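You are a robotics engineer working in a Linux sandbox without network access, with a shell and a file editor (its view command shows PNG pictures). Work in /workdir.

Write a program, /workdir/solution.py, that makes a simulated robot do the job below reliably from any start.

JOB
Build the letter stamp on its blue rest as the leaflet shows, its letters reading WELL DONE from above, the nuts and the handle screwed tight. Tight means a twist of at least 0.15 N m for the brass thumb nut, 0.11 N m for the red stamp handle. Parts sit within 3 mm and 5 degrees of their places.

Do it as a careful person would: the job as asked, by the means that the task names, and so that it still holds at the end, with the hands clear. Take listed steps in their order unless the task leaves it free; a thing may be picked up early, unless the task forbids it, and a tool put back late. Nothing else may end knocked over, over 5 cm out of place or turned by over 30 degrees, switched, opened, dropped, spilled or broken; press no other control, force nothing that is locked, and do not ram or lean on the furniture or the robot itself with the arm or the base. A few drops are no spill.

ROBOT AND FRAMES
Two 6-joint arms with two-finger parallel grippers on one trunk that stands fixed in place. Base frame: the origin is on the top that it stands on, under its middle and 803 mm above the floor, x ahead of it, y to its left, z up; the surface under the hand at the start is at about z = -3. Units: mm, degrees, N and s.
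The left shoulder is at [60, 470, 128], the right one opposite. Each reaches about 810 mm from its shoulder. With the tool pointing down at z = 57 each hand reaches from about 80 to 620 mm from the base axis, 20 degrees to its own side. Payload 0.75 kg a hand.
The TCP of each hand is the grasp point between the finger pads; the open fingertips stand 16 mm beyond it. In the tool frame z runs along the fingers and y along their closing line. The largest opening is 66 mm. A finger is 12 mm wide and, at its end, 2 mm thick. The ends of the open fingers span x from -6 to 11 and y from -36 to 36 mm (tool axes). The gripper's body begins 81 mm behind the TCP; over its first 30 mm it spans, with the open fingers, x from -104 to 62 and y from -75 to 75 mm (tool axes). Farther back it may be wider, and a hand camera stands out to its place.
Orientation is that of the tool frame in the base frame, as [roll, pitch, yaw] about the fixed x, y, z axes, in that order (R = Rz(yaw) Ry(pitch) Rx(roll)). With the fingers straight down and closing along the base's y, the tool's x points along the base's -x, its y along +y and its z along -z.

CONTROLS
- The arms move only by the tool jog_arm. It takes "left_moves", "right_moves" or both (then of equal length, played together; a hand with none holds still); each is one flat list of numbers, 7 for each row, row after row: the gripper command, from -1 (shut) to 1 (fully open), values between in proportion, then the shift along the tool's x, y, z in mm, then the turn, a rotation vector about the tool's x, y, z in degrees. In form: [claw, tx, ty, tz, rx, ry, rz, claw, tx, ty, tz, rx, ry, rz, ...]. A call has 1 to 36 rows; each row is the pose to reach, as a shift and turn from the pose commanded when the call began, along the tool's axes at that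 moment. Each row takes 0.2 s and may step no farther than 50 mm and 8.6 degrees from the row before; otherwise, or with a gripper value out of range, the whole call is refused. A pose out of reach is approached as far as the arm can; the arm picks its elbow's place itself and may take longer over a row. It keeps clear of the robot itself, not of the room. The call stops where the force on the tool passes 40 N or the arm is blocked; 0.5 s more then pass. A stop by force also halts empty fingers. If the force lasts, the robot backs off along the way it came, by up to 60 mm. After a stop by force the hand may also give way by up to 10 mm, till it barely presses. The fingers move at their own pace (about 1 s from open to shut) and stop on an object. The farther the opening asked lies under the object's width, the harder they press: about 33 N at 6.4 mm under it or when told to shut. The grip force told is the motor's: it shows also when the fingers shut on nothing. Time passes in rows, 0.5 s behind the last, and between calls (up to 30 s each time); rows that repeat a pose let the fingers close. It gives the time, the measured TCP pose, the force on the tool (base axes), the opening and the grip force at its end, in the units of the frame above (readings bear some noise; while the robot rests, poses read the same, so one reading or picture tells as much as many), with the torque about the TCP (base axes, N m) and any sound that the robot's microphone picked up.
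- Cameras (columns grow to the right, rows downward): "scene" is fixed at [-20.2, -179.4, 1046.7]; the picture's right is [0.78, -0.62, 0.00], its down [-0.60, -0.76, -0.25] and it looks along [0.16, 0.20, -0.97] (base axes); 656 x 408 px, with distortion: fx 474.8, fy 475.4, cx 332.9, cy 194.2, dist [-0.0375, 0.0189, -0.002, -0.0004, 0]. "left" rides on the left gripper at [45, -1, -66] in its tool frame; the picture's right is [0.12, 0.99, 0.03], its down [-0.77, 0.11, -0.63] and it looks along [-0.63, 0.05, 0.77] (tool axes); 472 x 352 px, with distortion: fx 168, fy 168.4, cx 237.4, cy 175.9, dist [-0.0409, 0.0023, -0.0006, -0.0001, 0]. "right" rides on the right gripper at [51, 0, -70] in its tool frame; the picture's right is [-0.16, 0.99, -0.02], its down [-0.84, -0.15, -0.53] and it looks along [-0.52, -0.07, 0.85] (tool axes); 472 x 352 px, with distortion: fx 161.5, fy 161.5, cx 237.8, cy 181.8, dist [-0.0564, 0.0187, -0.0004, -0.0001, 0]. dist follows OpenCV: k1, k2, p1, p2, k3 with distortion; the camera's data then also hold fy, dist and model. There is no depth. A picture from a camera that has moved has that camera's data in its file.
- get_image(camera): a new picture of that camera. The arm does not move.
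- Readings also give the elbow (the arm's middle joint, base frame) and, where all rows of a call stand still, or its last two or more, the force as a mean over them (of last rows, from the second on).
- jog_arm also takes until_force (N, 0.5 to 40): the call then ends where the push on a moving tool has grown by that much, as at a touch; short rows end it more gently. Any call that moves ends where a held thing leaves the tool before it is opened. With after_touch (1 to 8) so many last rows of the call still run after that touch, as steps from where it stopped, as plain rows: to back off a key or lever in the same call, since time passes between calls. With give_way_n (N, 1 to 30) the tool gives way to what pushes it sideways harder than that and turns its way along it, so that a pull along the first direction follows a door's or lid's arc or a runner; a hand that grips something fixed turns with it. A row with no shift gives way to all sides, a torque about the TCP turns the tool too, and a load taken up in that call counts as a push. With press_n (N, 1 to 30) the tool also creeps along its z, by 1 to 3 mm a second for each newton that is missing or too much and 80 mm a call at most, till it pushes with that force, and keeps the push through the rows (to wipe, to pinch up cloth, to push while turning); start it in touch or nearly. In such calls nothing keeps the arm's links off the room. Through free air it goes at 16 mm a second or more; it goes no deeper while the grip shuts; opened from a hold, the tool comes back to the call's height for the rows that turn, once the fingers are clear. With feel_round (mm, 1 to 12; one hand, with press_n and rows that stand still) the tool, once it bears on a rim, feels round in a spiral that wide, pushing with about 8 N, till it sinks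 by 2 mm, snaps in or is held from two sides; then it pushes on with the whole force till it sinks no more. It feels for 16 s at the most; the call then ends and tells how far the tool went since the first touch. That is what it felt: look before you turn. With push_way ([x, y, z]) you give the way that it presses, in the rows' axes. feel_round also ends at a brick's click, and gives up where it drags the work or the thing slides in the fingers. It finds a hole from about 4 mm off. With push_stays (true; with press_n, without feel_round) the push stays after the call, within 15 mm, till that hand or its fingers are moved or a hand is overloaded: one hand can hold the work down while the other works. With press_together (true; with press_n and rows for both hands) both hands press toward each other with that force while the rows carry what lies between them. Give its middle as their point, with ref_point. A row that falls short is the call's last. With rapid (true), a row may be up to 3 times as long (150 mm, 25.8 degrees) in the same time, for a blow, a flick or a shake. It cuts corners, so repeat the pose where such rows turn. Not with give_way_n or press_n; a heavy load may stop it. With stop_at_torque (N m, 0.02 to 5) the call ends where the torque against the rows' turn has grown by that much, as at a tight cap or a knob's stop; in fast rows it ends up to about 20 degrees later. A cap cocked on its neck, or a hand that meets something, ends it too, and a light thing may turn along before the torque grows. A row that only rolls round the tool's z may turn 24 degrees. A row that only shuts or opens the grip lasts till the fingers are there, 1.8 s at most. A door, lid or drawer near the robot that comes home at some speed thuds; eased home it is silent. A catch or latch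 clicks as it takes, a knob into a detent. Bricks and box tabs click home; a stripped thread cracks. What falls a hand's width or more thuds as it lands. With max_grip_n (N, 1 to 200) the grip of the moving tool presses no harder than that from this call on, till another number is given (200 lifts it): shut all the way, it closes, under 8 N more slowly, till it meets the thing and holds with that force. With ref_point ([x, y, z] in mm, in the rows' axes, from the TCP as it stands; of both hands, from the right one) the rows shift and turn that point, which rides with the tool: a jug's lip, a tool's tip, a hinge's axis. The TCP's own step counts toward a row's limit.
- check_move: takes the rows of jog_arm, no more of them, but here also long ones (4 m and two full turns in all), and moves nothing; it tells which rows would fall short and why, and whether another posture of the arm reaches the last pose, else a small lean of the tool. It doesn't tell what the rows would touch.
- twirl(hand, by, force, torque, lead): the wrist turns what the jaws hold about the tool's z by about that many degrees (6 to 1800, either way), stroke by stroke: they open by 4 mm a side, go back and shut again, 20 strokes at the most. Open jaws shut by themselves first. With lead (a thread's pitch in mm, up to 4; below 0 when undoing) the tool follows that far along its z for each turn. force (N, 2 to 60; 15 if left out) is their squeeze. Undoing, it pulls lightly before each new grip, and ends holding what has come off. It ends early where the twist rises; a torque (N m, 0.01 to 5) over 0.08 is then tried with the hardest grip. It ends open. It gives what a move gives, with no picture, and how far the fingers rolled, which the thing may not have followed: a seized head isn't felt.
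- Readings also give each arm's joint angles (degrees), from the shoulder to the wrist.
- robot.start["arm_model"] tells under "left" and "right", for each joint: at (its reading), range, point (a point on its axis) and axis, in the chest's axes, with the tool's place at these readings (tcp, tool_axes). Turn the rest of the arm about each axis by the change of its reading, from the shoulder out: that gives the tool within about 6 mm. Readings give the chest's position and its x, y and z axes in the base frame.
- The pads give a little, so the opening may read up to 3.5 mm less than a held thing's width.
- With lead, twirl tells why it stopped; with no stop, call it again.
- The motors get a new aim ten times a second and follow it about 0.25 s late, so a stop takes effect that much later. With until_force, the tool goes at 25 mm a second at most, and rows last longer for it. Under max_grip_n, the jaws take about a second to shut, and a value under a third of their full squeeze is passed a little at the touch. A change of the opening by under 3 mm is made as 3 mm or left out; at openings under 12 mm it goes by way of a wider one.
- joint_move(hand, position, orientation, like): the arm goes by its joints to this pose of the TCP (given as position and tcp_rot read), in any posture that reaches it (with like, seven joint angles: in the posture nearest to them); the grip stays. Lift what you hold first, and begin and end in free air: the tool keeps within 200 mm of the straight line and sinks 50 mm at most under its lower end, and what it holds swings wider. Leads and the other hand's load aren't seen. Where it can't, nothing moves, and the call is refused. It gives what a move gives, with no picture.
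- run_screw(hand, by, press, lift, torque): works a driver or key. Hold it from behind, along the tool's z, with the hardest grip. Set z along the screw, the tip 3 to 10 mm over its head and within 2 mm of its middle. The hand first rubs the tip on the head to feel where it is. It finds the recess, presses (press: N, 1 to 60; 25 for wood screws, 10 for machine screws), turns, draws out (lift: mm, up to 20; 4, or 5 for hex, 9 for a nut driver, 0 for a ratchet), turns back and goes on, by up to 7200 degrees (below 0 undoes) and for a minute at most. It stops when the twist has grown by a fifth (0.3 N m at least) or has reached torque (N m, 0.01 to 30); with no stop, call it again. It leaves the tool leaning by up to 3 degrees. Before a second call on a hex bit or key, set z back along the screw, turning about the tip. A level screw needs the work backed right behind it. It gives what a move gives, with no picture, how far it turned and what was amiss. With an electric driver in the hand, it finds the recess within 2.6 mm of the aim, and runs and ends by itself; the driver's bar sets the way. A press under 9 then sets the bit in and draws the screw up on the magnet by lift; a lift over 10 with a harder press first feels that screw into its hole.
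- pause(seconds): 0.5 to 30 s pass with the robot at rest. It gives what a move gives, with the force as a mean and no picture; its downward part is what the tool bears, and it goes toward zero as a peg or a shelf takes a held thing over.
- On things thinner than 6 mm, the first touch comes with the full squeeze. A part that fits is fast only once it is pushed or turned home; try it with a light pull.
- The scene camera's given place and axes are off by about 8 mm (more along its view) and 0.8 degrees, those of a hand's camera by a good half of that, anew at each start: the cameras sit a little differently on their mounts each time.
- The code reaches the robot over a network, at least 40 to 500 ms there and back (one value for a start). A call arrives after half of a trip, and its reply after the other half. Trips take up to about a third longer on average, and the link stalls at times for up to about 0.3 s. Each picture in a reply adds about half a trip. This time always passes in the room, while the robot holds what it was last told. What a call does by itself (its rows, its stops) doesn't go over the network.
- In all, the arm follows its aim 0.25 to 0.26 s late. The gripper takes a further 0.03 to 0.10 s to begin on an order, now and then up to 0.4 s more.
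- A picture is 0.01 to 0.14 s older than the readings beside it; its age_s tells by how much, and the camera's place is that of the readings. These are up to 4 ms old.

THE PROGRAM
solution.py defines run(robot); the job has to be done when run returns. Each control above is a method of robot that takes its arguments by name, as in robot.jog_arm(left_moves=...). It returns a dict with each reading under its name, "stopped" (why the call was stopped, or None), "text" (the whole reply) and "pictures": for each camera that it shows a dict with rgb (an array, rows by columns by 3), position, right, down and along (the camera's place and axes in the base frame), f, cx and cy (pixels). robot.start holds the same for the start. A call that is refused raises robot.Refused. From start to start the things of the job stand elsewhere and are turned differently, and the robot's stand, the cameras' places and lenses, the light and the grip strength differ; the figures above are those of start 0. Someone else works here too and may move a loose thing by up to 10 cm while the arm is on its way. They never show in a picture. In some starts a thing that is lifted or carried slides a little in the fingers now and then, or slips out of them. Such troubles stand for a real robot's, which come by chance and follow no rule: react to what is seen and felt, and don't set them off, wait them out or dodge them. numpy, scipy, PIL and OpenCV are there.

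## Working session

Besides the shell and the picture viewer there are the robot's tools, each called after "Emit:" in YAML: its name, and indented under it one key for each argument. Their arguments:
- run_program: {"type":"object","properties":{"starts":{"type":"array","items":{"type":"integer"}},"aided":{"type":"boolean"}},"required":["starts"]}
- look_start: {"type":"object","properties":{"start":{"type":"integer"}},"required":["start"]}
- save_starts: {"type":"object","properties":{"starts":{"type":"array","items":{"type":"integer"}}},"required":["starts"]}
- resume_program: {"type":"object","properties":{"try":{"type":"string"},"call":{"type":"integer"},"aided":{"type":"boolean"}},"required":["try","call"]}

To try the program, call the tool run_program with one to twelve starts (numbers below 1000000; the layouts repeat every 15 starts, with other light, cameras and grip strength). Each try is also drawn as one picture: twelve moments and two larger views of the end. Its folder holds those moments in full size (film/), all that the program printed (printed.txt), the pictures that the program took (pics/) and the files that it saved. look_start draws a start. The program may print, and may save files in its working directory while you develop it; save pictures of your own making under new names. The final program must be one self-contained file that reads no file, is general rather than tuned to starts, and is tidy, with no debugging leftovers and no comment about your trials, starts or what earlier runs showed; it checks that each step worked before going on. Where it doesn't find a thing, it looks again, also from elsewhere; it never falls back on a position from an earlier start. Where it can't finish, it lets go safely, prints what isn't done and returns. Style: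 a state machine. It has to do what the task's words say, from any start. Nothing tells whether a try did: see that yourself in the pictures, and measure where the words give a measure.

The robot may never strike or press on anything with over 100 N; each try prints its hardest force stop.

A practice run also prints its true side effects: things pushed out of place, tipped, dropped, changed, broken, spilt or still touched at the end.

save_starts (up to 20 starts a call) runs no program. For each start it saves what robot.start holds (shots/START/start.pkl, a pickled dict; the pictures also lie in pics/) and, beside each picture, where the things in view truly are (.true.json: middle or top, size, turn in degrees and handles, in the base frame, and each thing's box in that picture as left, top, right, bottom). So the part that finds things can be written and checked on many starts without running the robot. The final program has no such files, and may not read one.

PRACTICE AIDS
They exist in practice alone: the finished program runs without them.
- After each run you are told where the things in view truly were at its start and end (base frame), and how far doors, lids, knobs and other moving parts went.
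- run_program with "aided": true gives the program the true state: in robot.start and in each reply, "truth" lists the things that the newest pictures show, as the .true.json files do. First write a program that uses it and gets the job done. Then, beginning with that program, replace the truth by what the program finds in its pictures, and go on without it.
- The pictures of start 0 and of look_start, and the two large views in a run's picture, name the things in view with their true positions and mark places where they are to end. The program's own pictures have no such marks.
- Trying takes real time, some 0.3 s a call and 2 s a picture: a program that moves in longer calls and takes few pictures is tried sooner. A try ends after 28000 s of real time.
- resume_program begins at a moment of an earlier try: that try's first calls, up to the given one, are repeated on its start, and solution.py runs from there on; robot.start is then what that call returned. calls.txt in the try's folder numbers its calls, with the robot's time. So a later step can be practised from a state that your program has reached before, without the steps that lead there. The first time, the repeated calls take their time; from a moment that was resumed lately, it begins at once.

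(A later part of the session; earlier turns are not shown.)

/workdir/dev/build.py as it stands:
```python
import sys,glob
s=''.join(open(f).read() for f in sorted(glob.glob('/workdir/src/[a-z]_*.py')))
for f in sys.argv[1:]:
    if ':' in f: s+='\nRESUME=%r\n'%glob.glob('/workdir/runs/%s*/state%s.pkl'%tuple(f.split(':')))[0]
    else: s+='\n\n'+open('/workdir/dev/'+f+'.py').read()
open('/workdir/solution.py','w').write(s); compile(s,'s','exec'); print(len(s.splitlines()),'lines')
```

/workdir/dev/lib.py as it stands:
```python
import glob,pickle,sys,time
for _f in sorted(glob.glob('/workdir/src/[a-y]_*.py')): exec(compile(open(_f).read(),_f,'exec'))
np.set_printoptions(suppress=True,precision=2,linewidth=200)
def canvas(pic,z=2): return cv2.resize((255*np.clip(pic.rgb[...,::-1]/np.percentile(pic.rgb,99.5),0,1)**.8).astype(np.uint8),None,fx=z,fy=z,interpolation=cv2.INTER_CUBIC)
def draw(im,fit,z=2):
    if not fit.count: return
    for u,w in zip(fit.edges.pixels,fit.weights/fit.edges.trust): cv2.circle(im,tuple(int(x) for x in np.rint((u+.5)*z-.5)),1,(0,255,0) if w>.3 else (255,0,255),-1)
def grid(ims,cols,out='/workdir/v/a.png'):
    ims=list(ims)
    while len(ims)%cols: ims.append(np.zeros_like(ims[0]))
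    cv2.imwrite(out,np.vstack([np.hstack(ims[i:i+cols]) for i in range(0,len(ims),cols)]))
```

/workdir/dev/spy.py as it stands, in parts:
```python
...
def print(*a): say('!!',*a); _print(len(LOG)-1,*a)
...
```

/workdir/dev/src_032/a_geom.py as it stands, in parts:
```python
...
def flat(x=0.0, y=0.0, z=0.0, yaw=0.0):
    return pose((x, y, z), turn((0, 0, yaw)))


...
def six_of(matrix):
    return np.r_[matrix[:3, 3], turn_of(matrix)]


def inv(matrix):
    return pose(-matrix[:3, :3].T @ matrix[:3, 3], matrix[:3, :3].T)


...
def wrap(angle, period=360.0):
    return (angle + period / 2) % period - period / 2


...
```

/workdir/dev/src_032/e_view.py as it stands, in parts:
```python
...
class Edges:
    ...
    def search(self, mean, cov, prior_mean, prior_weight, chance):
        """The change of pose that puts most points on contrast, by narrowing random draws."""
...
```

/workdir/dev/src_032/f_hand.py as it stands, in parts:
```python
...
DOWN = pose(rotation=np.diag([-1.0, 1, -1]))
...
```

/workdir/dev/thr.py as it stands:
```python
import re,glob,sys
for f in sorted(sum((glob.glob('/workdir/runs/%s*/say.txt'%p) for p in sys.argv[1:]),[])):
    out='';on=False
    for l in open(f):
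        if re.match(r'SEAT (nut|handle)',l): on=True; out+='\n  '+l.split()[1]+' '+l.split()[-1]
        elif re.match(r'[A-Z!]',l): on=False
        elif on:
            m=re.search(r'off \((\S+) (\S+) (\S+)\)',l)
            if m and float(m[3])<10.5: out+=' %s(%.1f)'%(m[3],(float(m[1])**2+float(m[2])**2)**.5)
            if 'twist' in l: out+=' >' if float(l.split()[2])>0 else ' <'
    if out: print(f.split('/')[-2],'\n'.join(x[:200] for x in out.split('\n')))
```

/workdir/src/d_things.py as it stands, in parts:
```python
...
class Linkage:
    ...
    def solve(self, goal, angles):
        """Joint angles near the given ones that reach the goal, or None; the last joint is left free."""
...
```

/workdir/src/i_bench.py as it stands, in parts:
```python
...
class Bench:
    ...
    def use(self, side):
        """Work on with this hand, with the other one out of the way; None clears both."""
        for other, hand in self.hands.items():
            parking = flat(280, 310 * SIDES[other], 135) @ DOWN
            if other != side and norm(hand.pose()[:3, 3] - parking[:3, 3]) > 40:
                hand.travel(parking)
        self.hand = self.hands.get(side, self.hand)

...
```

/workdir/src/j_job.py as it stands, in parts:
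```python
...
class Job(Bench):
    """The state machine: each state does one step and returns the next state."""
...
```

```bash
cd /workdir && python dev/thr.py 02 03; grep -n "SEAT nut" runs/032_start29/say.txt | head; awk '/SEAT nut/{f=1} f' runs/032_start29/say.txt | head -70 | cut -c1-200
```

```text
021_start14 
  nut s=0.981 8.2(4.6) 5.4(2.4) > 3.5(1.9)
022_start14 
  nut s=0.981 8.0(4.9) 4.7(1.2) > 3.6(1.8)
023_start14 
  nut s=0.981 8.3(4.7) 6.2(1.2) > 5.2(0.4)
  nut s=0.981 7.5(5.1) 4.1(3.8) > 1.9(3.7)
  handle s=0.981 7.5(5.2) 5.7(1.1) > 2.0(2.0)
024_start20 
  nut s=1.038 5.1(1.9) > 4.5(1.7)
  nut s=1.039 6.4(0.6) > 5.8(0.1)
  handle s=1.040 3.3(1.8) > 0.8(0.5)
024_start21 
  nut s=0.972 6.6(0.8) > 3.2(3.1)
  nut s=0.972 5.3(1.1) > 3.7(1.1)
  handle s=0.972 3.6(0.4) > 1.4(0.2)
024_start22 
  nut s=0.962 4.2(0.3) > 3.6(0.6)
  nut s=0.962 3.3(1.7) > 1.4(2.1)
  handle s=0.963 3.6(0.5) > 1.8(0.4)
032_start29 
  nut s=0.982 8.3(1.0) 7.7(2.4) > 4.9(9.0)
  nut s=0.982 7.5(0.3) > 6.8(3.8) < 7.4(0.5) > 6.8(5.1) < 7.2(0.7) > 6.7(3.5) < 6.9(1.9)
032_start34 
  nut s=0.984 6.5(0.9) > 3.6(1.3)
  nut s=0.985 7.0(1.7) > 7.0(3.8)
  nut s=0.986
  nut s=0.986
032_start38 
  nut s=0.958 6.8(0.5) > 6.4(0.1) < 7.1(0.8) > 6.1(0.6)
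  nut s=0.958 7.0(0.1) > 6.5(1.8) < 8.0(0.2) 8.0(0.7) 8.1(1.7) 8.1(1.8) 8.3(0.4) 8.5(1.8) 8.3(1.8) 8.3(1.5) 8.3(2.6) 8.4(0.8) 8.3(2.1)
  nut s=0.958 8.3(1.0) 8.2(1.4) 8.3(0.8) 8.5(2.1) 8.3(2.5) 8.4(0.3) 8.4(1.9) 8.6(1.1) 9.3(1.1) 8.5(3.9) 8.7(1.4) 8.0(1.0)
431:SEAT nut t=614 s=0.982
478:SEAT nut t=699 s=0.982
SEAT nut t=614 s=0.982
  go 324 r (129 31 72) err (0.4 0.0 -1.3) 0.1 F (0 0 2) j7 -159
 look 325 nu:46/0.66/1.0 re:153/0.57/1.4 re:153/0.57/1.2 fr:42/0.68/4.1 fr:43/0.69/0.5 pl:94/0.81/2.8 hand (-2.0 0.1 -20.9) 0.1 off (0.2 0.1 13.6)
  go 326 r (129 31 69) err (0.0 -0.6 -1.2) 0.2 F (-1 -0 0) j7 -158
  go 327 r (129 31 69) err (0.4 -0.5 -0.5) 0.2 F (0 2 -2) j7 -158
  go 328 r (129 33 69) err (0.5 1.5 0.0) 0.4 F (-1 2 -2) j7 -158
  go 329 r (129 32 67) err (0.2 1.2 4.3) 0.4 F (0 -0 8) j7 -158
 look 330 nu:46/0.66/1.6 re:150/0.58/1.9 re:151/0.55/0.9 fr:40/0.69/1.6 pl:92/0.81/2.9 hand (-2.0 0.1 -20.9) 0.1 off (-1.0 0.2 8.3)
  go 331 r (128 30 74) err (-0.7 -1.2 -0.1) 0.2 F (-0 0 -2) j7 -158
 look 332 nu:46/0.72/1.2 re:154/0.59/1.2 re:155/0.58/1.0 fr:44/0.70/1.1 pl:96/0.80/1.2m0.3 hand (-2.0 0.1 -20.9) 0.1 off (1.2 -0.7 15.1)
  go 333 r (131 30 70) err (1.5 -1.2 -0.0) 0.3 F (-0 0 2) j7 -157
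  go 334 r (129 30 69) err (0.4 -1.2 -0.9) 0.3 F (-0 -5 -2) j7 -157
  go 335 r (130 32 69) err (1.0 0.3 0.1) 0.1 F (-1 -6 0) j7 -157
  go 336 r (130 33 66) err (1.3 1.8 3.4) 0.5 F (1 2 11) j7 -157
 look 337 nu:43/0.69/4.7 nu:44/0.69/4.3 re:151/0.58/1.5 re:151/0.56/0.9 fr:40/0.70/1.1 pl:90/0.83/1.9 hand (-2.0 0.4 -20.6) 2.1 off (-1.3 2.0 7.7)
  twist 339 325 j7 167.7 M 0.03 lag -0.4 w 21.4 F (3 8 -1) (7.4 -0.9 24.9)
 look 340 nu:46/0.69/3.4 re:174/0.68/1.4 fr:42/0.69/1.9 pl:124/0.81/3.3m0.6 hand (-1.9 0.4 -20.3) 2.5 off (-0.7 9.0 4.9)
  claw 341 37 37.5 0.1
SCREW nut t=645 s=0.982
  claw 342 37 37.5 0.0
  twist 344 -327 j7 -158.5 M 0.02 lag -0.4 w 37.5 F (2 5 0) (7.1 0.0 26.3)
 look 345 re:149/0.63/1.7 fr:48/0.77/3.1 pl:105/0.76/2.8 nu:64/0.14/3.4m0.1 nu:46/0.22/4.0m0.2 MISSING ['nut'] off (0.0 0.0 5.4)
!! nut: it is not on its thread
RECOVER nut t=651 s=0.982
  claw 346 38 37.5 0.0
  go 347 r (136 34 110) err (-0.1 0.8 2.0) 0.2 F (0 0 -2) j7 -159
SNAP 347
FIND nut
  go 349 r (139 45 130) err (0.3 -0.4 0.2) 0.4 F (-2 -7 -2) j7 32
 look 350 | guess 0.58@140,36 0.19@151,41 0.17@152,32
  go 351 r (150 49 96) err (0.2 0.4 1.1) 0.2 F (1 2 1) j7 32
 look 352 | guess 0.56@140,38 0.17@151,41 0.16@153,34 nu:52/0.60/3.0
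  go 353 r (137 51 93) err (0.9 -0.9 -2.0) 0.4 F (-0 -5 -1) j7 -22
 look 354 off (-3.1 11.6 0.9)
 look 355 nu:55/0.57/3.2m0.6 nu:50/0.58/2.5 off (-2.6 11.2 2.4)
FOUND nut (140.0 36.9 40.7) 3 tilt 0
GRASP nut t=672 s=0.982
  grip yaw 36 lean 0 cramped 0
  go 356 r (143 38 86) err (0.6 -0.4 0.4) 0.2 F (1 0 2) j7 44
 look 357 nu:48/0.59/3.6 nu:49/0.59/3.4 off (-2.7 11.4 2.1)
  go 358 r (143 38 59) err (0.1 -0.5 -1.3) 0.1 F (-0 1 2) j7 44
 look 359 nu:57/0.45/3.9m0.5 nu:61/0.41/2.3m0.5 off (-2.8 11.4 2.2)
  claw 360 0 20.8 33.3
CARRY nut t=685 s=0.982
  go 361 r (143 38 83) err (0.2 -0.3 -1.0) 0.1 F (-0 0 -4) j7 44
  go 363 r (127 31 98) err (-1.3 -0.7 -1.3) 0.3 F (-0 1 0) j7 -155
 look 364 nu:46/0.47/1.7 nu:46/0.63/4.5 re:195/0.53/1.2 re:170/0.61/1.0 fr:67/0.56/4.4 fr:67/0.56/2.0 pl:99/0.78/1.8m0.6 hand (-3.3 1.0 -20.1) 8.2 off (0.3 -0.0 40.3)
SEAT nut t=699 s=0.982
  go 365 r (130 33 72) err (1.0 0.4 -0.4) 0.1 F (-1 -4 -1) j7 -158
 look 366 nu:46/0.64/3.1 re:174/0.66/1.1 fr:68/0.82/2.3 pl:76/0.77/1.0 hand (-3.3 1.2 -20.3) 9.5 off (0.0 0.7 13.8)
  go 367 r (130 34 69) err (0.2 0.9 -0.3) 0.1 F (-1 -6 -1) j7 -158
  go 368 r (130 33 69) err (0.2 -0.1 -0.2) 0.2 F (3 7 -0) j7 -158
  go 369 r (130 33 66) err (0.2 -0.3 3.9) 0.4 F (0 0 13) j7 -158
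 look 370 nu:46/0.67/2.1 re:163/0.62/1.2 fr:36/0.71/1.1 pl:73/0.82/0.8 hand (-3.4 1.2 -20.3) 10.0 off (0.3 -0.1 7.5)
  twist 372 326 j7 167.6 M 0.01 lag -0.7 w 20.8 F (2 3 2) (5.8 -3.3 27.2)
 look 373 nu:46/0.66/2.1 re:163/0.65/0.9 fr:41/0.61/1.2 fr:42/0.64/1.7 pl:116/0.77/1.3m0.4 hand (-3.3 1.2 -20.5) 9.8 off (1.3 3.6 6.8)
  twist 375 -325 j7 -157.3 M -0.02 lag -0.8 w 20.8 F (0 6 -0) (4.4 -2.7 27.9)
  go 376 r (130 32 74) err (0.8 -1.1 0.8) 0.1 F (-1 -7 -1) j7 -158
 look 377 nu:46/0.65/1.8 re:169/0.62/1.2 re:169/0.62/1.0 fr:37/0.70/1.5 pl:76/0.78/1.2 hand (-3.4 1.2 -20.5) 10.0 off (1.1 0.3 15.7)
  go 378 r (130 33 70) err (0.4 -0.2 -0.1) 0.3 F (-0 2 1) j7 -157
  go 379 r (130 33 66) err (0.5 0.1 3.7) 0.1 F (1 2 12) j7 -158
 look 380 nu:46/0.62/1.9 nu:46/0.60/1.6 re:191/0.62/0.8 fr:32/0.66/1.1 pl:73/0.83/0.6 hand (-3.4 1.2 -20.4) 10.3 off (-0.1 0.5 7.4)
  twist 382 326 j7 167.6 M 0.01 lag -0.7 w 20.8 F (2 5 3) (7.1 -1.6 27.2)
 look 383 nu:46/0.64/1.8 re:168/0.65/1.5 fr:40/0.61/1.2 fr:60/0.47/1.1 pl:117/0.80/1.3m0.4 hand (-3.4 1.2 -20.5) 10.1 off (-0.2 5.1 6.8)
  twist 385 -325 j7 -157.2 M 0.01 lag -0.7 w 20.8 F (2 7 0) (6.1 -0.6 27.5)
  go 386 r (130 33 73) err (1.2 -0.6 -0.1) 0.2 F (0 -1 -2) j7 -157
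 look 387 nu:46/0.66/1.7 re:152/0.61/1.4 re:153/0.61/0.9 fr:32/0.63/1.7 pl:75/0.76/1.6m0.0 hand (-3.4 1.2 -20.5) 10.2 off (0.4 0.4 14.9)
  go 388 r (130 33 70) err (0.3 -0.4 -0.1) 0.2 F (0 0 2) j7 -157
  go 389 r (129 33 66) err (-0.1 -0.4 3.5) 0.2 F (0 -2 7) j7 -158
 look 390 nu:46/0.65/1.8 re:167/0.64/1.5 fr:32/0.66/1.1 pl:74/0.83/1.1 hand (-3.5 1.2 -20.4) 10.3 off (0.5 -0.5 7.2)
```

```bash
cd /workdir && cat dev/xc.py; cat dev/rec.py; ls runs/032_start29; tail -5 runs/032_start29/printed.txt
```

```text
def run(robot):
    import re,pickle
    j=Job(robot); out=[]
    for side in ('left','right'):
      h=j.hands[side]; s=SIDES[side]
      for z in ((15,35,60,95,104) if s>0 else (20,)):
        line=[]
        for j7 in range(-100,171,15):
            yaw=0
            def at(d,yaw): return flat(60+d*.5,s*(470-d*.866),z,yaw)@DOWN
            a=h.linkage.solve(at(220,0),h.angles); yaw=(j7-a[5])*s
            b=h.linkage.solve(at(220,10),a)
            if (b[5]-a[5])*s<0: yaw=-yaw
            ds=list(range(220,100,-4))
            ps=[at(220,yaw*k/4) for k in range(1,5)]+[at(d,yaw) for d in ds]
            rows=np.array([np.r_[1,six_of(inv(h.aim)@p)] for p in ps])
            r=robot.check_move(**{side+'_moves':rows.ravel().round(3).tolist()})
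            m=re.search(r'\(row (\d+).*short by ([\d.]+)',r['text'])
            d=ds[int(m.group(1))-5]+float(m.group(2)) if m else 0
            line.append('%d:%d'%(j7,d)); out.append((s,z,j7,d))
        print(side,z,*line)
    pickle.dump(out,open('body.pkl','wb'))
exec(open('/workdir/dev/lib.py').read())
def load_job(f):
    class Un(pickle.Unpickler):
        def persistent_load(s,n): return None if n in('robot','none') else globals()[n]
    j=Un(open(f,'rb')).load()
    for b in j.blocks: b.shape=block_shape(b.letter)
    return j
def records(pat,tags):
    for d in sorted(sum((glob.glob(f'/workdir/runs/{p}*') for p in pat.split(',')),[])):
        L=pickle.load(open(d+'/log.pkl','rb'))
        for i,tag,spot in pickle.load(open(d+'/rec.pkl','rb')):
            if any(tag.startswith(t) for t in tags):
                j=load_job(d+'/state%d.pkl'%i); n,k,r=L[i]; p=r['pictures'][k['camera']]
                j.view=View(j.hand,dict(p,rgb=cv2.imdecode(p['rgb'],1)),j.parts)
                yield d[-2:],i,tag,np.array(spot,float),j,[t for t in r['truth'] if 'yaw' in t]
NAMES={'rest':'stamp rest','frame':'letter frame','plate':'back plate','nut':'thumb nut','handle':'stamp handle','letter W':'red letter','letter E':'yellow letter','letter L':'green letter','letter D':'blue letter','letter O':'orange letter','letter N':'purple letter'}
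def where(name,T): return [t for t in T if NAMES[name] in t['name']]
def crop(j,p,h=40,z=3,fits=(),text=''):
    pic=j.view.picture; c=np.clip(np.int32(pic.project(apply(inv(j.view.camera()),p))),0,(471,351))
    a=np.pad(pic.rgb[...,::-1],((h,h),(h,h),(0,0)))[c[1]:c[1]+2*h,c[0]:c[0]+2*h]
    im=cv2.resize((255*np.clip(a/np.percentile(a,99),0,1)**.7).astype(np.uint8),None,fx=z,fy=z,interpolation=cv2.INTER_CUBIC)
    for f in fits:
        if f and f.count:
            for u,w in zip(f.edges.pixels-c+h,f.weights/f.edges.trust): cv2.circle(im,tuple(int(x) for x in np.rint((u+.5)*z-.5)),1,(0,255,0) if w>.3 else (255,0,255),-1)
    cv2.putText(im,text,(3,12),0,.42,(0,0,0),3); cv2.putText(im,text,(3,12),0,.42,(255,255,255),1); return im
calls.txt
ev.txt
evfits.pkl
film
film.png
fits.pkl
log.pkl
pics
printed.txt
say.txt
solution.py
state124.pkl
state146.pkl
state170.pkl
state193.pkl
state217.pkl
state239.pkl
state264.pkl
state292.pkl
state314.pkl
state347.pkl
state54.pkl
state98.pkl
trace.pkl
437 nut: stopped in row 11 (right hand): the force on the tool passed its limit at 40 N (the readings are from after the stop); the commanded pose is now the measured one
441 nut: the rest is no longer where it stood
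444 nut: stopped in row 11 (right hand): the force on the tool passed its limit at 44 N (the readings are from after the stop); the commanded pose is now the measured one
444 Not done: nut, nut, handle.
calls 445 pics 160 (1321 102) real 1463 cpu 41
```

```bash
cd /workdir && cat > dev/xd.py <<'EOF'
def run(robot):
    import re,pickle
    j=Job(robot); out=[]
    j.use('right')
    h=j.hands['right']; s=-1
    for z,y in ((62,33),(62,0),(62,-75),(62,85),(85,0),(40,0),(20,0)):
        line=[]
        for j7 in range(-170,171,20):
            def at(d,yaw): return flat(d,y,z,yaw)@DOWN
            a=h.linkage.solve(at(135,0),h.angles); yaw=(j7-a[5])*s
            b=h.linkage.solve(at(135,10),a)
            if (b[5]-a[5])*s<0: yaw=-yaw
            ds=list(range(180,60,-4))
            ps=[at(200,yaw*k/4) for k in range(1,5)]+[at(d,yaw) for d in ds]
            rows=np.array([np.r_[1,six_of(inv(h.aim)@p)] for p in ps])
            r=robot.check_move(right_moves=rows.ravel().round(3).tolist())
            m=re.search(r'\(row (\d+).*short by ([\d.]+)',r['text'])
            d=ds[int(m.group(1))-5]+float(m.group(2)) if m else 0
            line.append('%d/%d:%d'%(j7,wrap(yaw),d)); out.append((z,y,j7,yaw,d))
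        print(z,y,*line)
    print(r['text'][:400])
    pickle.dump(out,open('body.pkl','wb'))
EOF
python dev/build.py xd
```

```text
1784 lines
```

Emit:
run_program:
  starts: [29]
  aided: true

```text
start 29: the program ran to its end; ended at 27 s after 127 calls; force stops 0; side effects: none; picture: runs/033_start29/film.png
truly, at the start (base frame, mm): blue stamp rest middle [102.0, -15.0, 6.0], turned -90.0 degrees; white letter frame middle [77.0, -281.0, 31.0], turned 71.0 degrees; red letter block middle [122.0, 167.0, 16.0], turned -4.0 degrees; yellow letter block middle [72.0, 133.0, 16.0], turned -1.0 degrees; green letter block middle [84.0, 283.0, 16.0], turned -3.0 degrees; green letter block middle [131.0, 280.0, 16.0], turned -1.0 degrees; blue letter block middle [120.0, 129.0, 16.0], turned -95.0 degrees; orange letter block middle [78.0, 208.0, 16.0], turned 88.0 degrees; purple letter block middle [125.0, 204.0, 16.0], turned 86.0 degrees; yellow letter block middle [129.0, 242.0, 16.0], turned -2.0 degrees; brown back plate middle [166.0, -296.0, 20.0], turned 84.0 degrees; brass thumb nut middle [45.0, -195.0, 9.0], turned -94.0 degrees; brass thumb nut middle [5.0, -301.0, 9.0], turned 129.0 degrees; red stamp handle middle [25.0, -248.0, 23.0], turned -78.0 degrees; letter stamp leaflet middle [476.0, -9.0, 120.0], turned -83.0 degrees; red ink pad lid middle [459.0, 350.0, 8.0], turned to -0.0 degrees (shut 0.0, open 178.0)
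truly, at the end (base frame, mm): blue stamp rest middle [102.0, -15.0, 6.0], turned -90.0 degrees; white letter frame middle [77.0, -281.0, 31.0], turned 71.0 degrees; red letter block middle [122.0, 167.0, 16.0], turned -4.0 degrees; yellow letter block middle [72.0, 133.0, 16.0], turned -1.0 degrees; green letter block middle [84.0, 283.0, 16.0], turned -3.0 degrees; green letter block middle [131.0, 280.0, 16.0], turned -1.0 degrees; blue letter block middle [120.0, 129.0, 16.0], turned -95.0 degrees; orange letter block middle [78.0, 208.0, 16.0], turned 88.0 degrees; purple letter block middle [125.0, 204.0, 16.0], turned 86.0 degrees; yellow letter block middle [129.0, 242.0, 16.0], turned -2.0 degrees; brown back plate middle [166.0, -296.0, 20.0], turned 84.0 degrees; brass thumb nut middle [45.0, -195.0, 9.0], turned -94.0 degrees; brass thumb nut middle [5.0, -301.0, 9.0], turned 129.0 degrees; red stamp handle middle [25.0, -248.0, 23.0], turned -78.0 degrees; blank white sheet middle [290.0, 305.0, -5.0], its own corners [[209.0, 405.0, -2.0], [224.0, 195.0, -1.0], [371.0, 206.0, -5.0], [356.0, 415.0, -5.0]], 100% lying open; letter stamp leaflet middle [476.0, -9.0, 120.0], turned -83.0 degrees
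truly, parts that move: red ink pad lid turns from 0 (shut) to 178 (open) degrees: -0 at the start, -0 to -0 on the way, -0 at the end
62 33 -170/-108:70 -150/-128:66 -130/-148:65 -110/-168:65 -90/171:0 -70/151:76 -50/131:86 -30/111:83 -10/91:85 10/71:78 30/51:0 50/31:0 70/11:0 90/-8:69 110/-28:79 130/-48:85 150/-68:83 170/-88:85
62 0 -170/-109:71 -150/-129:67 -130/-149:65 -110/-169:65 -90/170:108 -70/150:0 -50/130:82 -30/110:91 -10/90:90 10/70:92 30/50:86 50/30:74 70/10:0 90/-9:0 110/-29:73 130/-49:85 150/-69:91 170/-89:90
62 -75 -170/-110:69 -150/-130:65 -130/-150:66 -110/-170:66 -90/169:0 -70/149:85 -50/129:80 -30/109:0 -10/89:0 10/69:0 30/49:0 50/29:0 70/9:0 90/-10:0 110/-30:0 130/-50:0 150/-70:0 170/-90:90
62 85 -170/-107:69 -150/-127:65 -130/-147:65 -110/-167:66 -90/172:0 -70/152:0 -50/132:0 -30/112:0 -10/92:0 10/72:0 30/52:0 50/32:0 70/12:0 90/-7:0 110/-27:0 130/-47:0 150/-67:0 170/-87:74
85 0 -170/-109:70 -150/-129:66 -130/-149:65 -110/-169:65 -90/170:100 -70/150:0 -50/130:68 -30/110:78 -10/90:79 10/70:80 30/50:71 50/30:0 70/10:0 90/-9:0 110/-29:0 130/-49:70 150/-69:80 170/-89:82
40 0 -170/-109:71 -150/-129:66 -130/-149:65 -110/-169:65 -90/170:115 -70/150:74 -50/130:91 -30/110:100 -10/90:100 10/70:102 30/50:95 50/30:79 70/10:73 90/-9:73 110/-29:78 130/-49:94 150/-69:101 170/-89:100
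20 0 -170/-109:71 -150/-129:66 -130/-149:65 -110/-169:65 -90/170:122 -70/150:82 -50/130:103 -30/110:111 -10/90:108 10/70:111 30/50:103 50/30:83 70/10:87 90/-9:87 110/-29:82 130/-49:101 150/-69:111 170/-89:107
right hand would fall short: row 24, 25, 26, 27, 28, 29, 30, 31, 32, 33, 34 (row 24: the arm would meet the robot's body; short by 3.0 mm and 0.0 degrees; no clear posture reaches the last pose from here)
```

```bash
cd /workdir && awk '/SEAT nut/{f=1} f' runs/032_start29/say.txt | tail -n +71 | grep -v "^ look" | cut -c1-220 | head -70; head -30 runs/032_start29/printed.txt
```

```text
  twist 392 326 j7 167.5 M -0.06 lag -0.6 w 20.8 F (2 2 3) (5.5 -3.0 27.1)
  twist 395 -325 j7 -157.4 M 0.01 lag -0.5 w 20.8 F (1 7 0) (2.5 -1.9 27.5)
  go 396 r (131 33 72) err (0.3 -0.2 -2.0) 0.1 F (-2 -7 -1) j7 -158
  go 398 r (131 33 71) err (0.7 0.3 0.4) 0.2 F (2 7 -0) j7 -158
  go 399 r (131 32 68) err (0.3 -0.9 -1.3) 0.1 F (0 2 2) j7 -158
  go 400 r (130 33 69) err (-0.1 -0.1 0.0) 0.1 F (-1 -6 -1) j7 -158
  go 401 r (130 33 66) err (-0.3 0.2 3.1) 0.2 F (1 1 13) j7 -158
   # 403 {'stopped': 'stopped in row 12 (right hand): the force on the tool passed its limit at 40 N ('}
!! nut: stopped in row 12 (right hand): the force on the tool passed its limit at 40 N (the readings are from after the stop); the commanded pose is now the measured one
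RECOVER nut t=782 s=0.982
SET_DOWN nut t=782 s=0.982
  go 404 r (234 -132 48) err (2.9 3.0 7.0) 1.4 F (0 -3 19) j7 -33
   # 405 {'stopped': 'stopped in row 10 (right hand): the force on the tool passed its limit at 44 N ('}
!! nut: stopped in row 10 (right hand): the force on the tool passed its limit at 44 N (the readings are from after the stop); the commanded pose is now the measured one
RECOVER nut t=792 s=0.982
CARRY nut t=792 s=0.982
  go 406 r (236 -129 64) err (-0.8 -2.4 -5.1) 1.0 F (0 1 -6) j7 -32
  go 408 r (129 31 103) err (-1.0 0.2 1.1) 0.3 F (1 2 -0) j7 -157
!! nut: the rest is no longer where it stood
RECOVER nut t=803 s=0.982
FIND rest
  go 411 r (280 -311 135) err (-0.1 -0.6 0.4) 0.3 F (2 2 -2) j7 37
  go 412 l (148 -25 127) err (1.4 -0.2 -3.3) 0.4 F (-1 6 -2) j7 75
  go 414 l (148 -24 115) err (1.2 -1.7 0.1) 0.2 F (2 -7 0) j7 75
  go 416 l (141 -11 113) err (0.4 -1.2 -2.4) 0.2 F (0 -3 -1) j7 130
FOUND rest (131.6 -23.1 -5.6) -88 tilt 0
  go 419 l (280 311 134) err (0.2 0.6 -1.0) 0.4 F (2 -3 0) j7 31
SET_DOWN nut t=816 s=0.982
  go 420 r (234 -132 44) err (2.0 2.9 8.0) 1.2 F (0 -2 12) j7 -32
   # 421 {'stopped': 'stopped in row 12 (right hand): the force on the tool passed its limit at 40 N ('}
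!! nut: stopped in row 12 (right hand): the force on the tool passed its limit at 40 N (the readings are from after the stop); the commanded pose is now the measured one
RECOVER nut t=841 s=0.982
CARRY nut t=841 s=0.982
  go 422 r (237 -126 65) err (-1.1 -2.5 -4.4) 0.9 F (-1 -1 -5) j7 -32
  go 424 r (128 33 97) err (-1.0 1.0 0.7) 0.6 F (-1 2 -1) j7 -157
!! nut: the rest is no longer where it stood
RECOVER nut t=853 s=0.982
FIND rest
  go 427 r (279 -310 136) err (-1.3 -0.5 1.1) 0.1 F (3 2 -2) j7 38
  go 428 l (150 -25 126) err (3.2 -1.7 -4.3) 0.6 F (0 6 -1) j7 75
  go 430 l (148 -24 113) err (1.1 -0.5 -2.4) 0.4 F (2 -8 -0) j7 75
  go 432 l (142 -12 112) err (1.4 -1.7 -2.9) 0.1 F (1 -8 0) j7 130
FOUND rest (131.6 -22.9 -5.5) -88 tilt 0
  go 435 l (281 309 134) err (1.4 -1.0 -1.0) 0.5 F (3 -2 -1) j7 31
SET_DOWN nut t=865 s=0.982
  go 436 r (234 -132 44) err (2.2 3.5 8.2) 1.3 F (-0 -2 14) j7 -32
   # 437 {'stopped': 'stopped in row 11 (right hand): the force on the tool passed its limit at 40 N ('}
!! nut: stopped in row 11 (right hand): the force on the tool passed its limit at 40 N (the readings are from after the stop); the commanded pose is now the measured one
RECOVER nut t=891 s=0.982
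CARRY nut t=891 s=0.982
  go 438 r (237 -126 65) err (-0.5 -2.3 -4.2) 0.7 F (0 0 -5) j7 -32
  go 440 r (128 33 97) err (-1.4 0.8 1.4) 0.2 F (0 1 -1) j7 -156
!! nut: the rest is no longer where it stood
FINISH nut t=902 s=0.982
SET_DOWN nut t=902 s=0.982
  go 443 r (283 -133 44) err (2.8 2.0 8.2) 1.1 F (-1 -3 15) j7 -40
   # 444 {'stopped': 'stopped in row 11 (right hand): the force on the tool passed its limit at 44 N ('}
!! nut: stopped in row 11 (right hand): the force on the tool passed its limit at 44 N (the readings are from after the stop); the commanded pose is now the measured one
!! Not done: nut, nut, handle.
345 nut: it is not on its thread
403 nut: stopped in row 12 (right hand): the force on the tool passed its limit at 40 N (the readings are from after the stop); the commanded pose is now the measured one
405 nut: stopped in row 10 (right hand): the force on the tool passed its limit at 44 N (the readings are from after the stop); the commanded pose is now the measured one
409 nut: the rest is no longer where it stood
421 nut: stopped in row 12 (right hand): the force on the tool passed its limit at 40 N (the readings are from after the stop); the commanded pose is now the measured one
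425 nut: the rest is no longer where it stood
437 nut: stopped in row 11 (right hand): the force on the tool passed its limit at 40 N (the readings are from after the stop); the commanded pose is now the measured one
441 nut: the rest is no longer where it stood
444 nut: stopped in row 11 (right hand): the force on the tool passed its limit at 44 N (the readings are from after the stop); the commanded pose is now the measured one
444 Not done: nut, nut, handle.
calls 445 pics 160 (1321 102) real 1463 cpu 41
```

View /workdir/runs/033_start29/film.png

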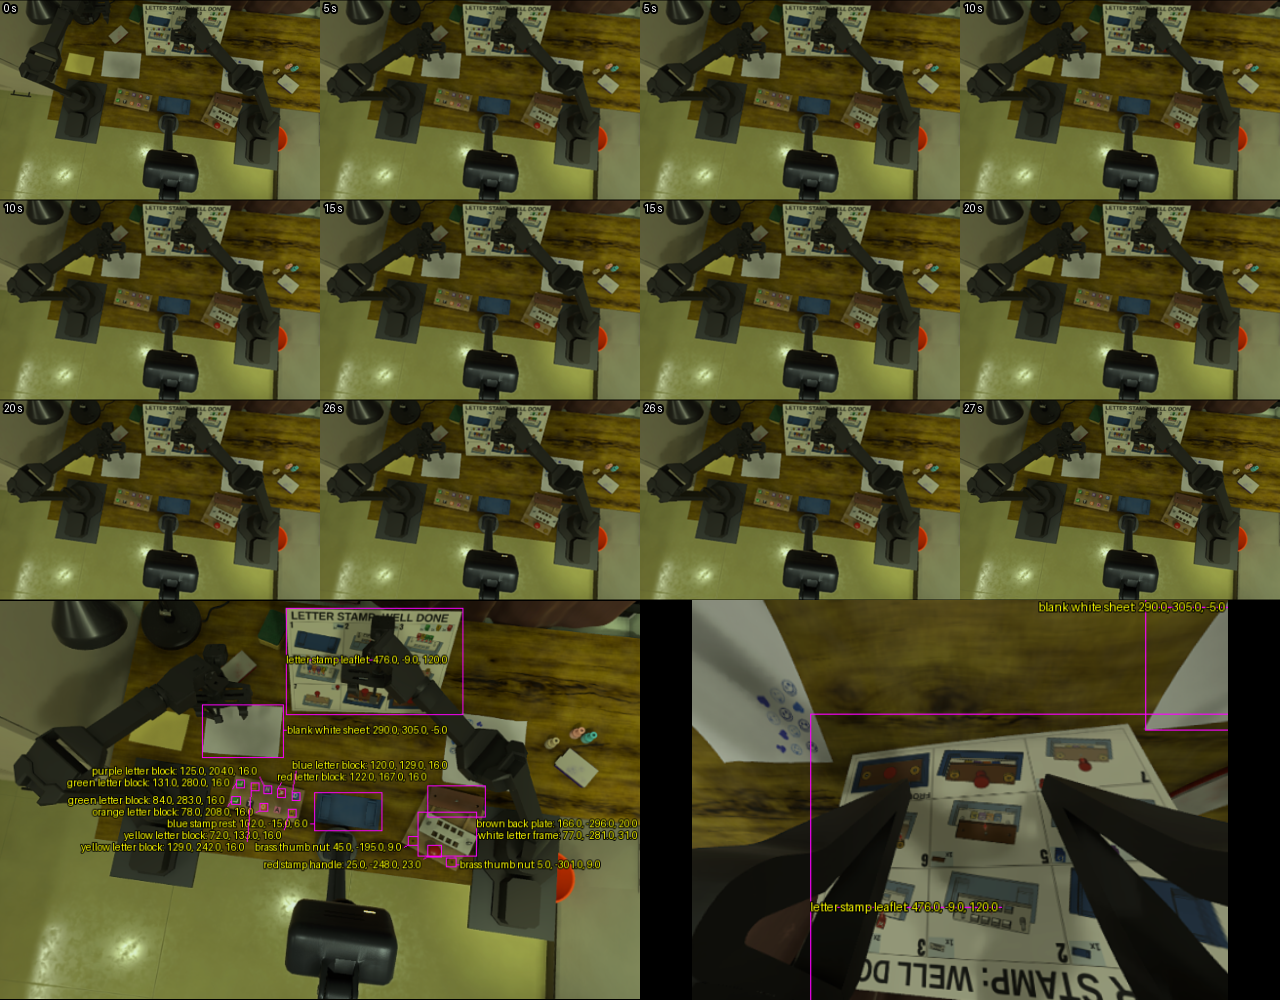

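```bash
cd /workdir && cat > dev/xd.py <<'EOF'
def run(robot):
    import re,pickle
    j=Job(robot); out=[]
    j.use('right')
    h=j.hands['right']; s=-1
    for z,b in ((62,14),(62,-30),(85,0),(130,0),(30,0)):
        line=[]
        for off in (-30,-20,-16,-12,-8,-4,0,4,8,12,16,20,30):
            def at(d,yaw): return flat(yaw=b)@flat(d,0,z,yaw)@DOWN
            yaw=180+off
            ds=list(range(180,60,-4))
            ps=[at(200,yaw*k/4) for k in range(1,5)]+[at(d,yaw) for d in ds]
            rows=np.array([np.r_[1,six_of(inv(h.aim)@p)] for p in ps])
            r=robot.check_move(right_moves=rows.ravel().round(3).tolist())
            m=re.search(r'\(row (\d+).*short by ([\d.]+)',r['text'])
            d='%d+%s'%(ds[int(m.group(1))-5],m.group(2)) if m else 0
            line.append('%d:%s'%(off,d))
        print(z,b,*line)
        line=[]
        for d in range(125,165,4):
            ps=[at(200,230*k/4) for k in range(1,5)]+[at(d,230-k*4) for k in range(30)]
            rows=np.array([np.r_[1,six_of(inv(h.aim)@p)] for p in ps])
            r=robot.check_move(right_moves=rows.ravel().round(3).tolist())
            m=re.search(r'short: (.*)\(row (\d+).*short by ([\d.]+) mm and ([\d.]+)',r['text'])
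            line.append('%d:%s'%(d,(m.group(1).count(',')+1,*m.groups()[1:]) if m else '-'))
        print('  swing',*line)
EOF
python dev/build.py xd
```

```text
1788 lines
```

Emit:
run_program:
  starts: [29]
  aided: true

```text
start 29: the program ran to its end; ended at 25 s after 116 calls; force stops 0; side effects: none; picture: runs/034_start29/film.png
truly, at the start (base frame, mm): blue stamp rest middle [102.0, -15.0, 6.0], turned -90.0 degrees; white letter frame middle [77.0, -281.0, 31.0], turned 71.0 degrees; red letter block middle [122.0, 167.0, 16.0], turned -4.0 degrees; yellow letter block middle [72.0, 133.0, 16.0], turned -1.0 degrees; green letter block middle [84.0, 283.0, 16.0], turned -3.0 degrees; green letter block middle [131.0, 280.0, 16.0], turned -1.0 degrees; blue letter block middle [120.0, 129.0, 16.0], turned -95.0 degrees; orange letter block middle [78.0, 208.0, 16.0], turned 88.0 degrees; purple letter block middle [125.0, 204.0, 16.0], turned 86.0 degrees; yellow letter block middle [129.0, 242.0, 16.0], turned -2.0 degrees; brown back plate middle [166.0, -296.0, 20.0], turned 84.0 degrees; brass thumb nut middle [45.0, -195.0, 9.0], turned -94.0 degrees; brass thumb nut middle [5.0, -301.0, 9.0], turned 129.0 degrees; red stamp handle middle [25.0, -248.0, 23.0], turned -78.0 degrees; letter stamp leaflet middle [476.0, -9.0, 120.0], turned -83.0 degrees; red ink pad lid middle [459.0, 350.0, 8.0], turned to -0.0 degrees (shut 0.0, open 178.0)
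truly, at the end (base frame, mm): blue stamp rest middle [102.0, -15.0, 6.0], turned -90.0 degrees; white letter frame middle [77.0, -281.0, 31.0], turned 71.0 degrees; red letter block middle [122.0, 167.0, 16.0], turned -4.0 degrees; yellow letter block middle [72.0, 133.0, 16.0], turned -1.0 degrees; green letter block middle [84.0, 283.0, 16.0], turned -3.0 degrees; green letter block middle [131.0, 280.0, 16.0], turned -1.0 degrees; blue letter block middle [120.0, 129.0, 16.0], turned -95.0 degrees; orange letter block middle [78.0, 208.0, 16.0], turned 88.0 degrees; purple letter block middle [125.0, 204.0, 16.0], turned 86.0 degrees; yellow letter block middle [129.0, 242.0, 16.0], turned -2.0 degrees; brown back plate middle [166.0, -296.0, 20.0], turned 84.0 degrees; brass thumb nut middle [45.0, -195.0, 9.0], turned -94.0 degrees; brass thumb nut middle [5.0, -301.0, 9.0], turned 129.0 degrees; red stamp handle middle [25.0, -248.0, 23.0], turned -78.0 degrees; blank white sheet middle [290.0, 305.0, -5.0], its own corners [[209.0, 405.0, -2.0], [224.0, 195.0, -1.0], [371.0, 206.0, -5.0], [356.0, 415.0, -5.0]], 100% lying open; letter stamp leaflet middle [476.0, -9.0, 120.0], turned -83.0 degrees
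truly, parts that move: red ink pad lid turns from 0 (shut) to 178 (open) degrees: -0 at the start, -0 to -0 on the way, -0 at the end
62 14 -30:68+6.0 -20:96+5.0 -16:100+6.0 -12:64+1.0 -8:64+1.0 -4:64+2.0 0:64+2.0 4:64+2.0 8:64+1.0 12:64+1.0 16:64+1.0 20:64+2.0 30:64+2.0
  swing 125:(19, '3', '2.0', '73.0') 129:(19, '3', '2.0', '73.0') 133:(19, '3', '2.0', '73.0') 137:(19, '3', '2.0', '73.0') 141:(19, '3', '2.0', '73.0') 145:(19, '3', '2.0', '73.0') 149:(19, '3', '2.0', '73.0') 153:(19, '3', '2.0', '73.0') 157:(19, '3', '2.0', '73.0') 161:(19, '3', '2.0', '73.0')
62 -30 -30:0 -20:68+5.0 -16:92+3.0 -12:96+7.0 -8:104+4.0 -4:104+7.0 0:108+3.0 4:104+7.0 8:104+7.0 12:104+7.0 16:104+7.0 20:104+4.0 30:84+3.0
  swing 125:(7, '4', '1.0', '57.0') 129:(7, '4', '1.0', '57.0') 133:(7, '4', '1.0', '57.0') 137:(7, '4', '1.0', '57.0') 141:(7, '4', '1.0', '57.0') 145:(7, '4', '1.0', '57.0') 149:(7, '4', '1.0', '57.0') 153:(7, '4', '1.0', '57.0') 157:(7, '4', '1.0', '57.0') 161:(7, '4', '1.0', '57.0')
85 0 -30:0 -20:84+3.0 -16:88+6.0 -12:92+7.0 -8:96+5.0 -4:96+4.0 0:96+3.0 4:64+1.0 8:64+2.0 12:64+1.0 16:64+1.0 20:64+1.0 30:64+1.0
  swing 125:(15, '4', '2.0', '28.0') 129:(15, '4', '2.0', '28.0') 133:(15, '4', '2.0', '28.0') 137:(15, '4', '2.0', '28.0') 141:(15, '4', '2.0', '28.0') 145:(15, '4', '2.0', '28.0') 149:(15, '4', '2.0', '28.0') 153:(15, '4', '2.0', '28.0') 157:(15, '4', '2.0', '28.0') 161:(15, '4', '2.0', '28.0')
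130 0 -30:0 -20:68+4.0 -16:72+6.0 -12:76+7.0 -8:80+5.0 -4:80+5.0 0:80+5.0 4:64+1.0 8:64+2.0 12:64+1.0 16:64+1.0 20:64+1.0 30:64+1.0
  swing 125:(15, '4', '2.0', '28.0') 129:(15, '4', '2.0', '28.0') 133:(15, '4', '2.0', '28.0') 137:(15, '4', '2.0', '28.0') 141:(15, '4', '2.0', '28.0') 145:(15, '4', '2.0', '28.0') 149:(15, '4', '2.0', '28.0') 153:(15, '4', '2.0', '28.0') 157:(15, '4', '2.0', '28.0') 161:(15, '4', '2.0', '28.0')
30 0 -30:72+6.0 -20:100+6.0 -16:108+5.0 -12:112+5.0 -8:116+3.0 -4:112+7.0 0:112+6.0 4:64+2.0 8:64+2.0 12:64+2.0 16:64+1.0 20:64+2.0 30:64+1.0
  swing 125:(15, '4', '3.0', '27.0') 129:(15, '4', '3.0', '27.0') 133:(15, '4', '3.0', '27.0') 137:(15, '4', '3.0', '27.0') 141:(15, '4', '3.0', '27.0') 145:(15, '4', '3.0', '27.0') 149:(15, '4', '3.0', '27.0') 153:(15, '4', '3.0', '27.0') 157:(15, '4', '3.0', '27.0') 161:(15, '4', '3.0', '27.0')
```

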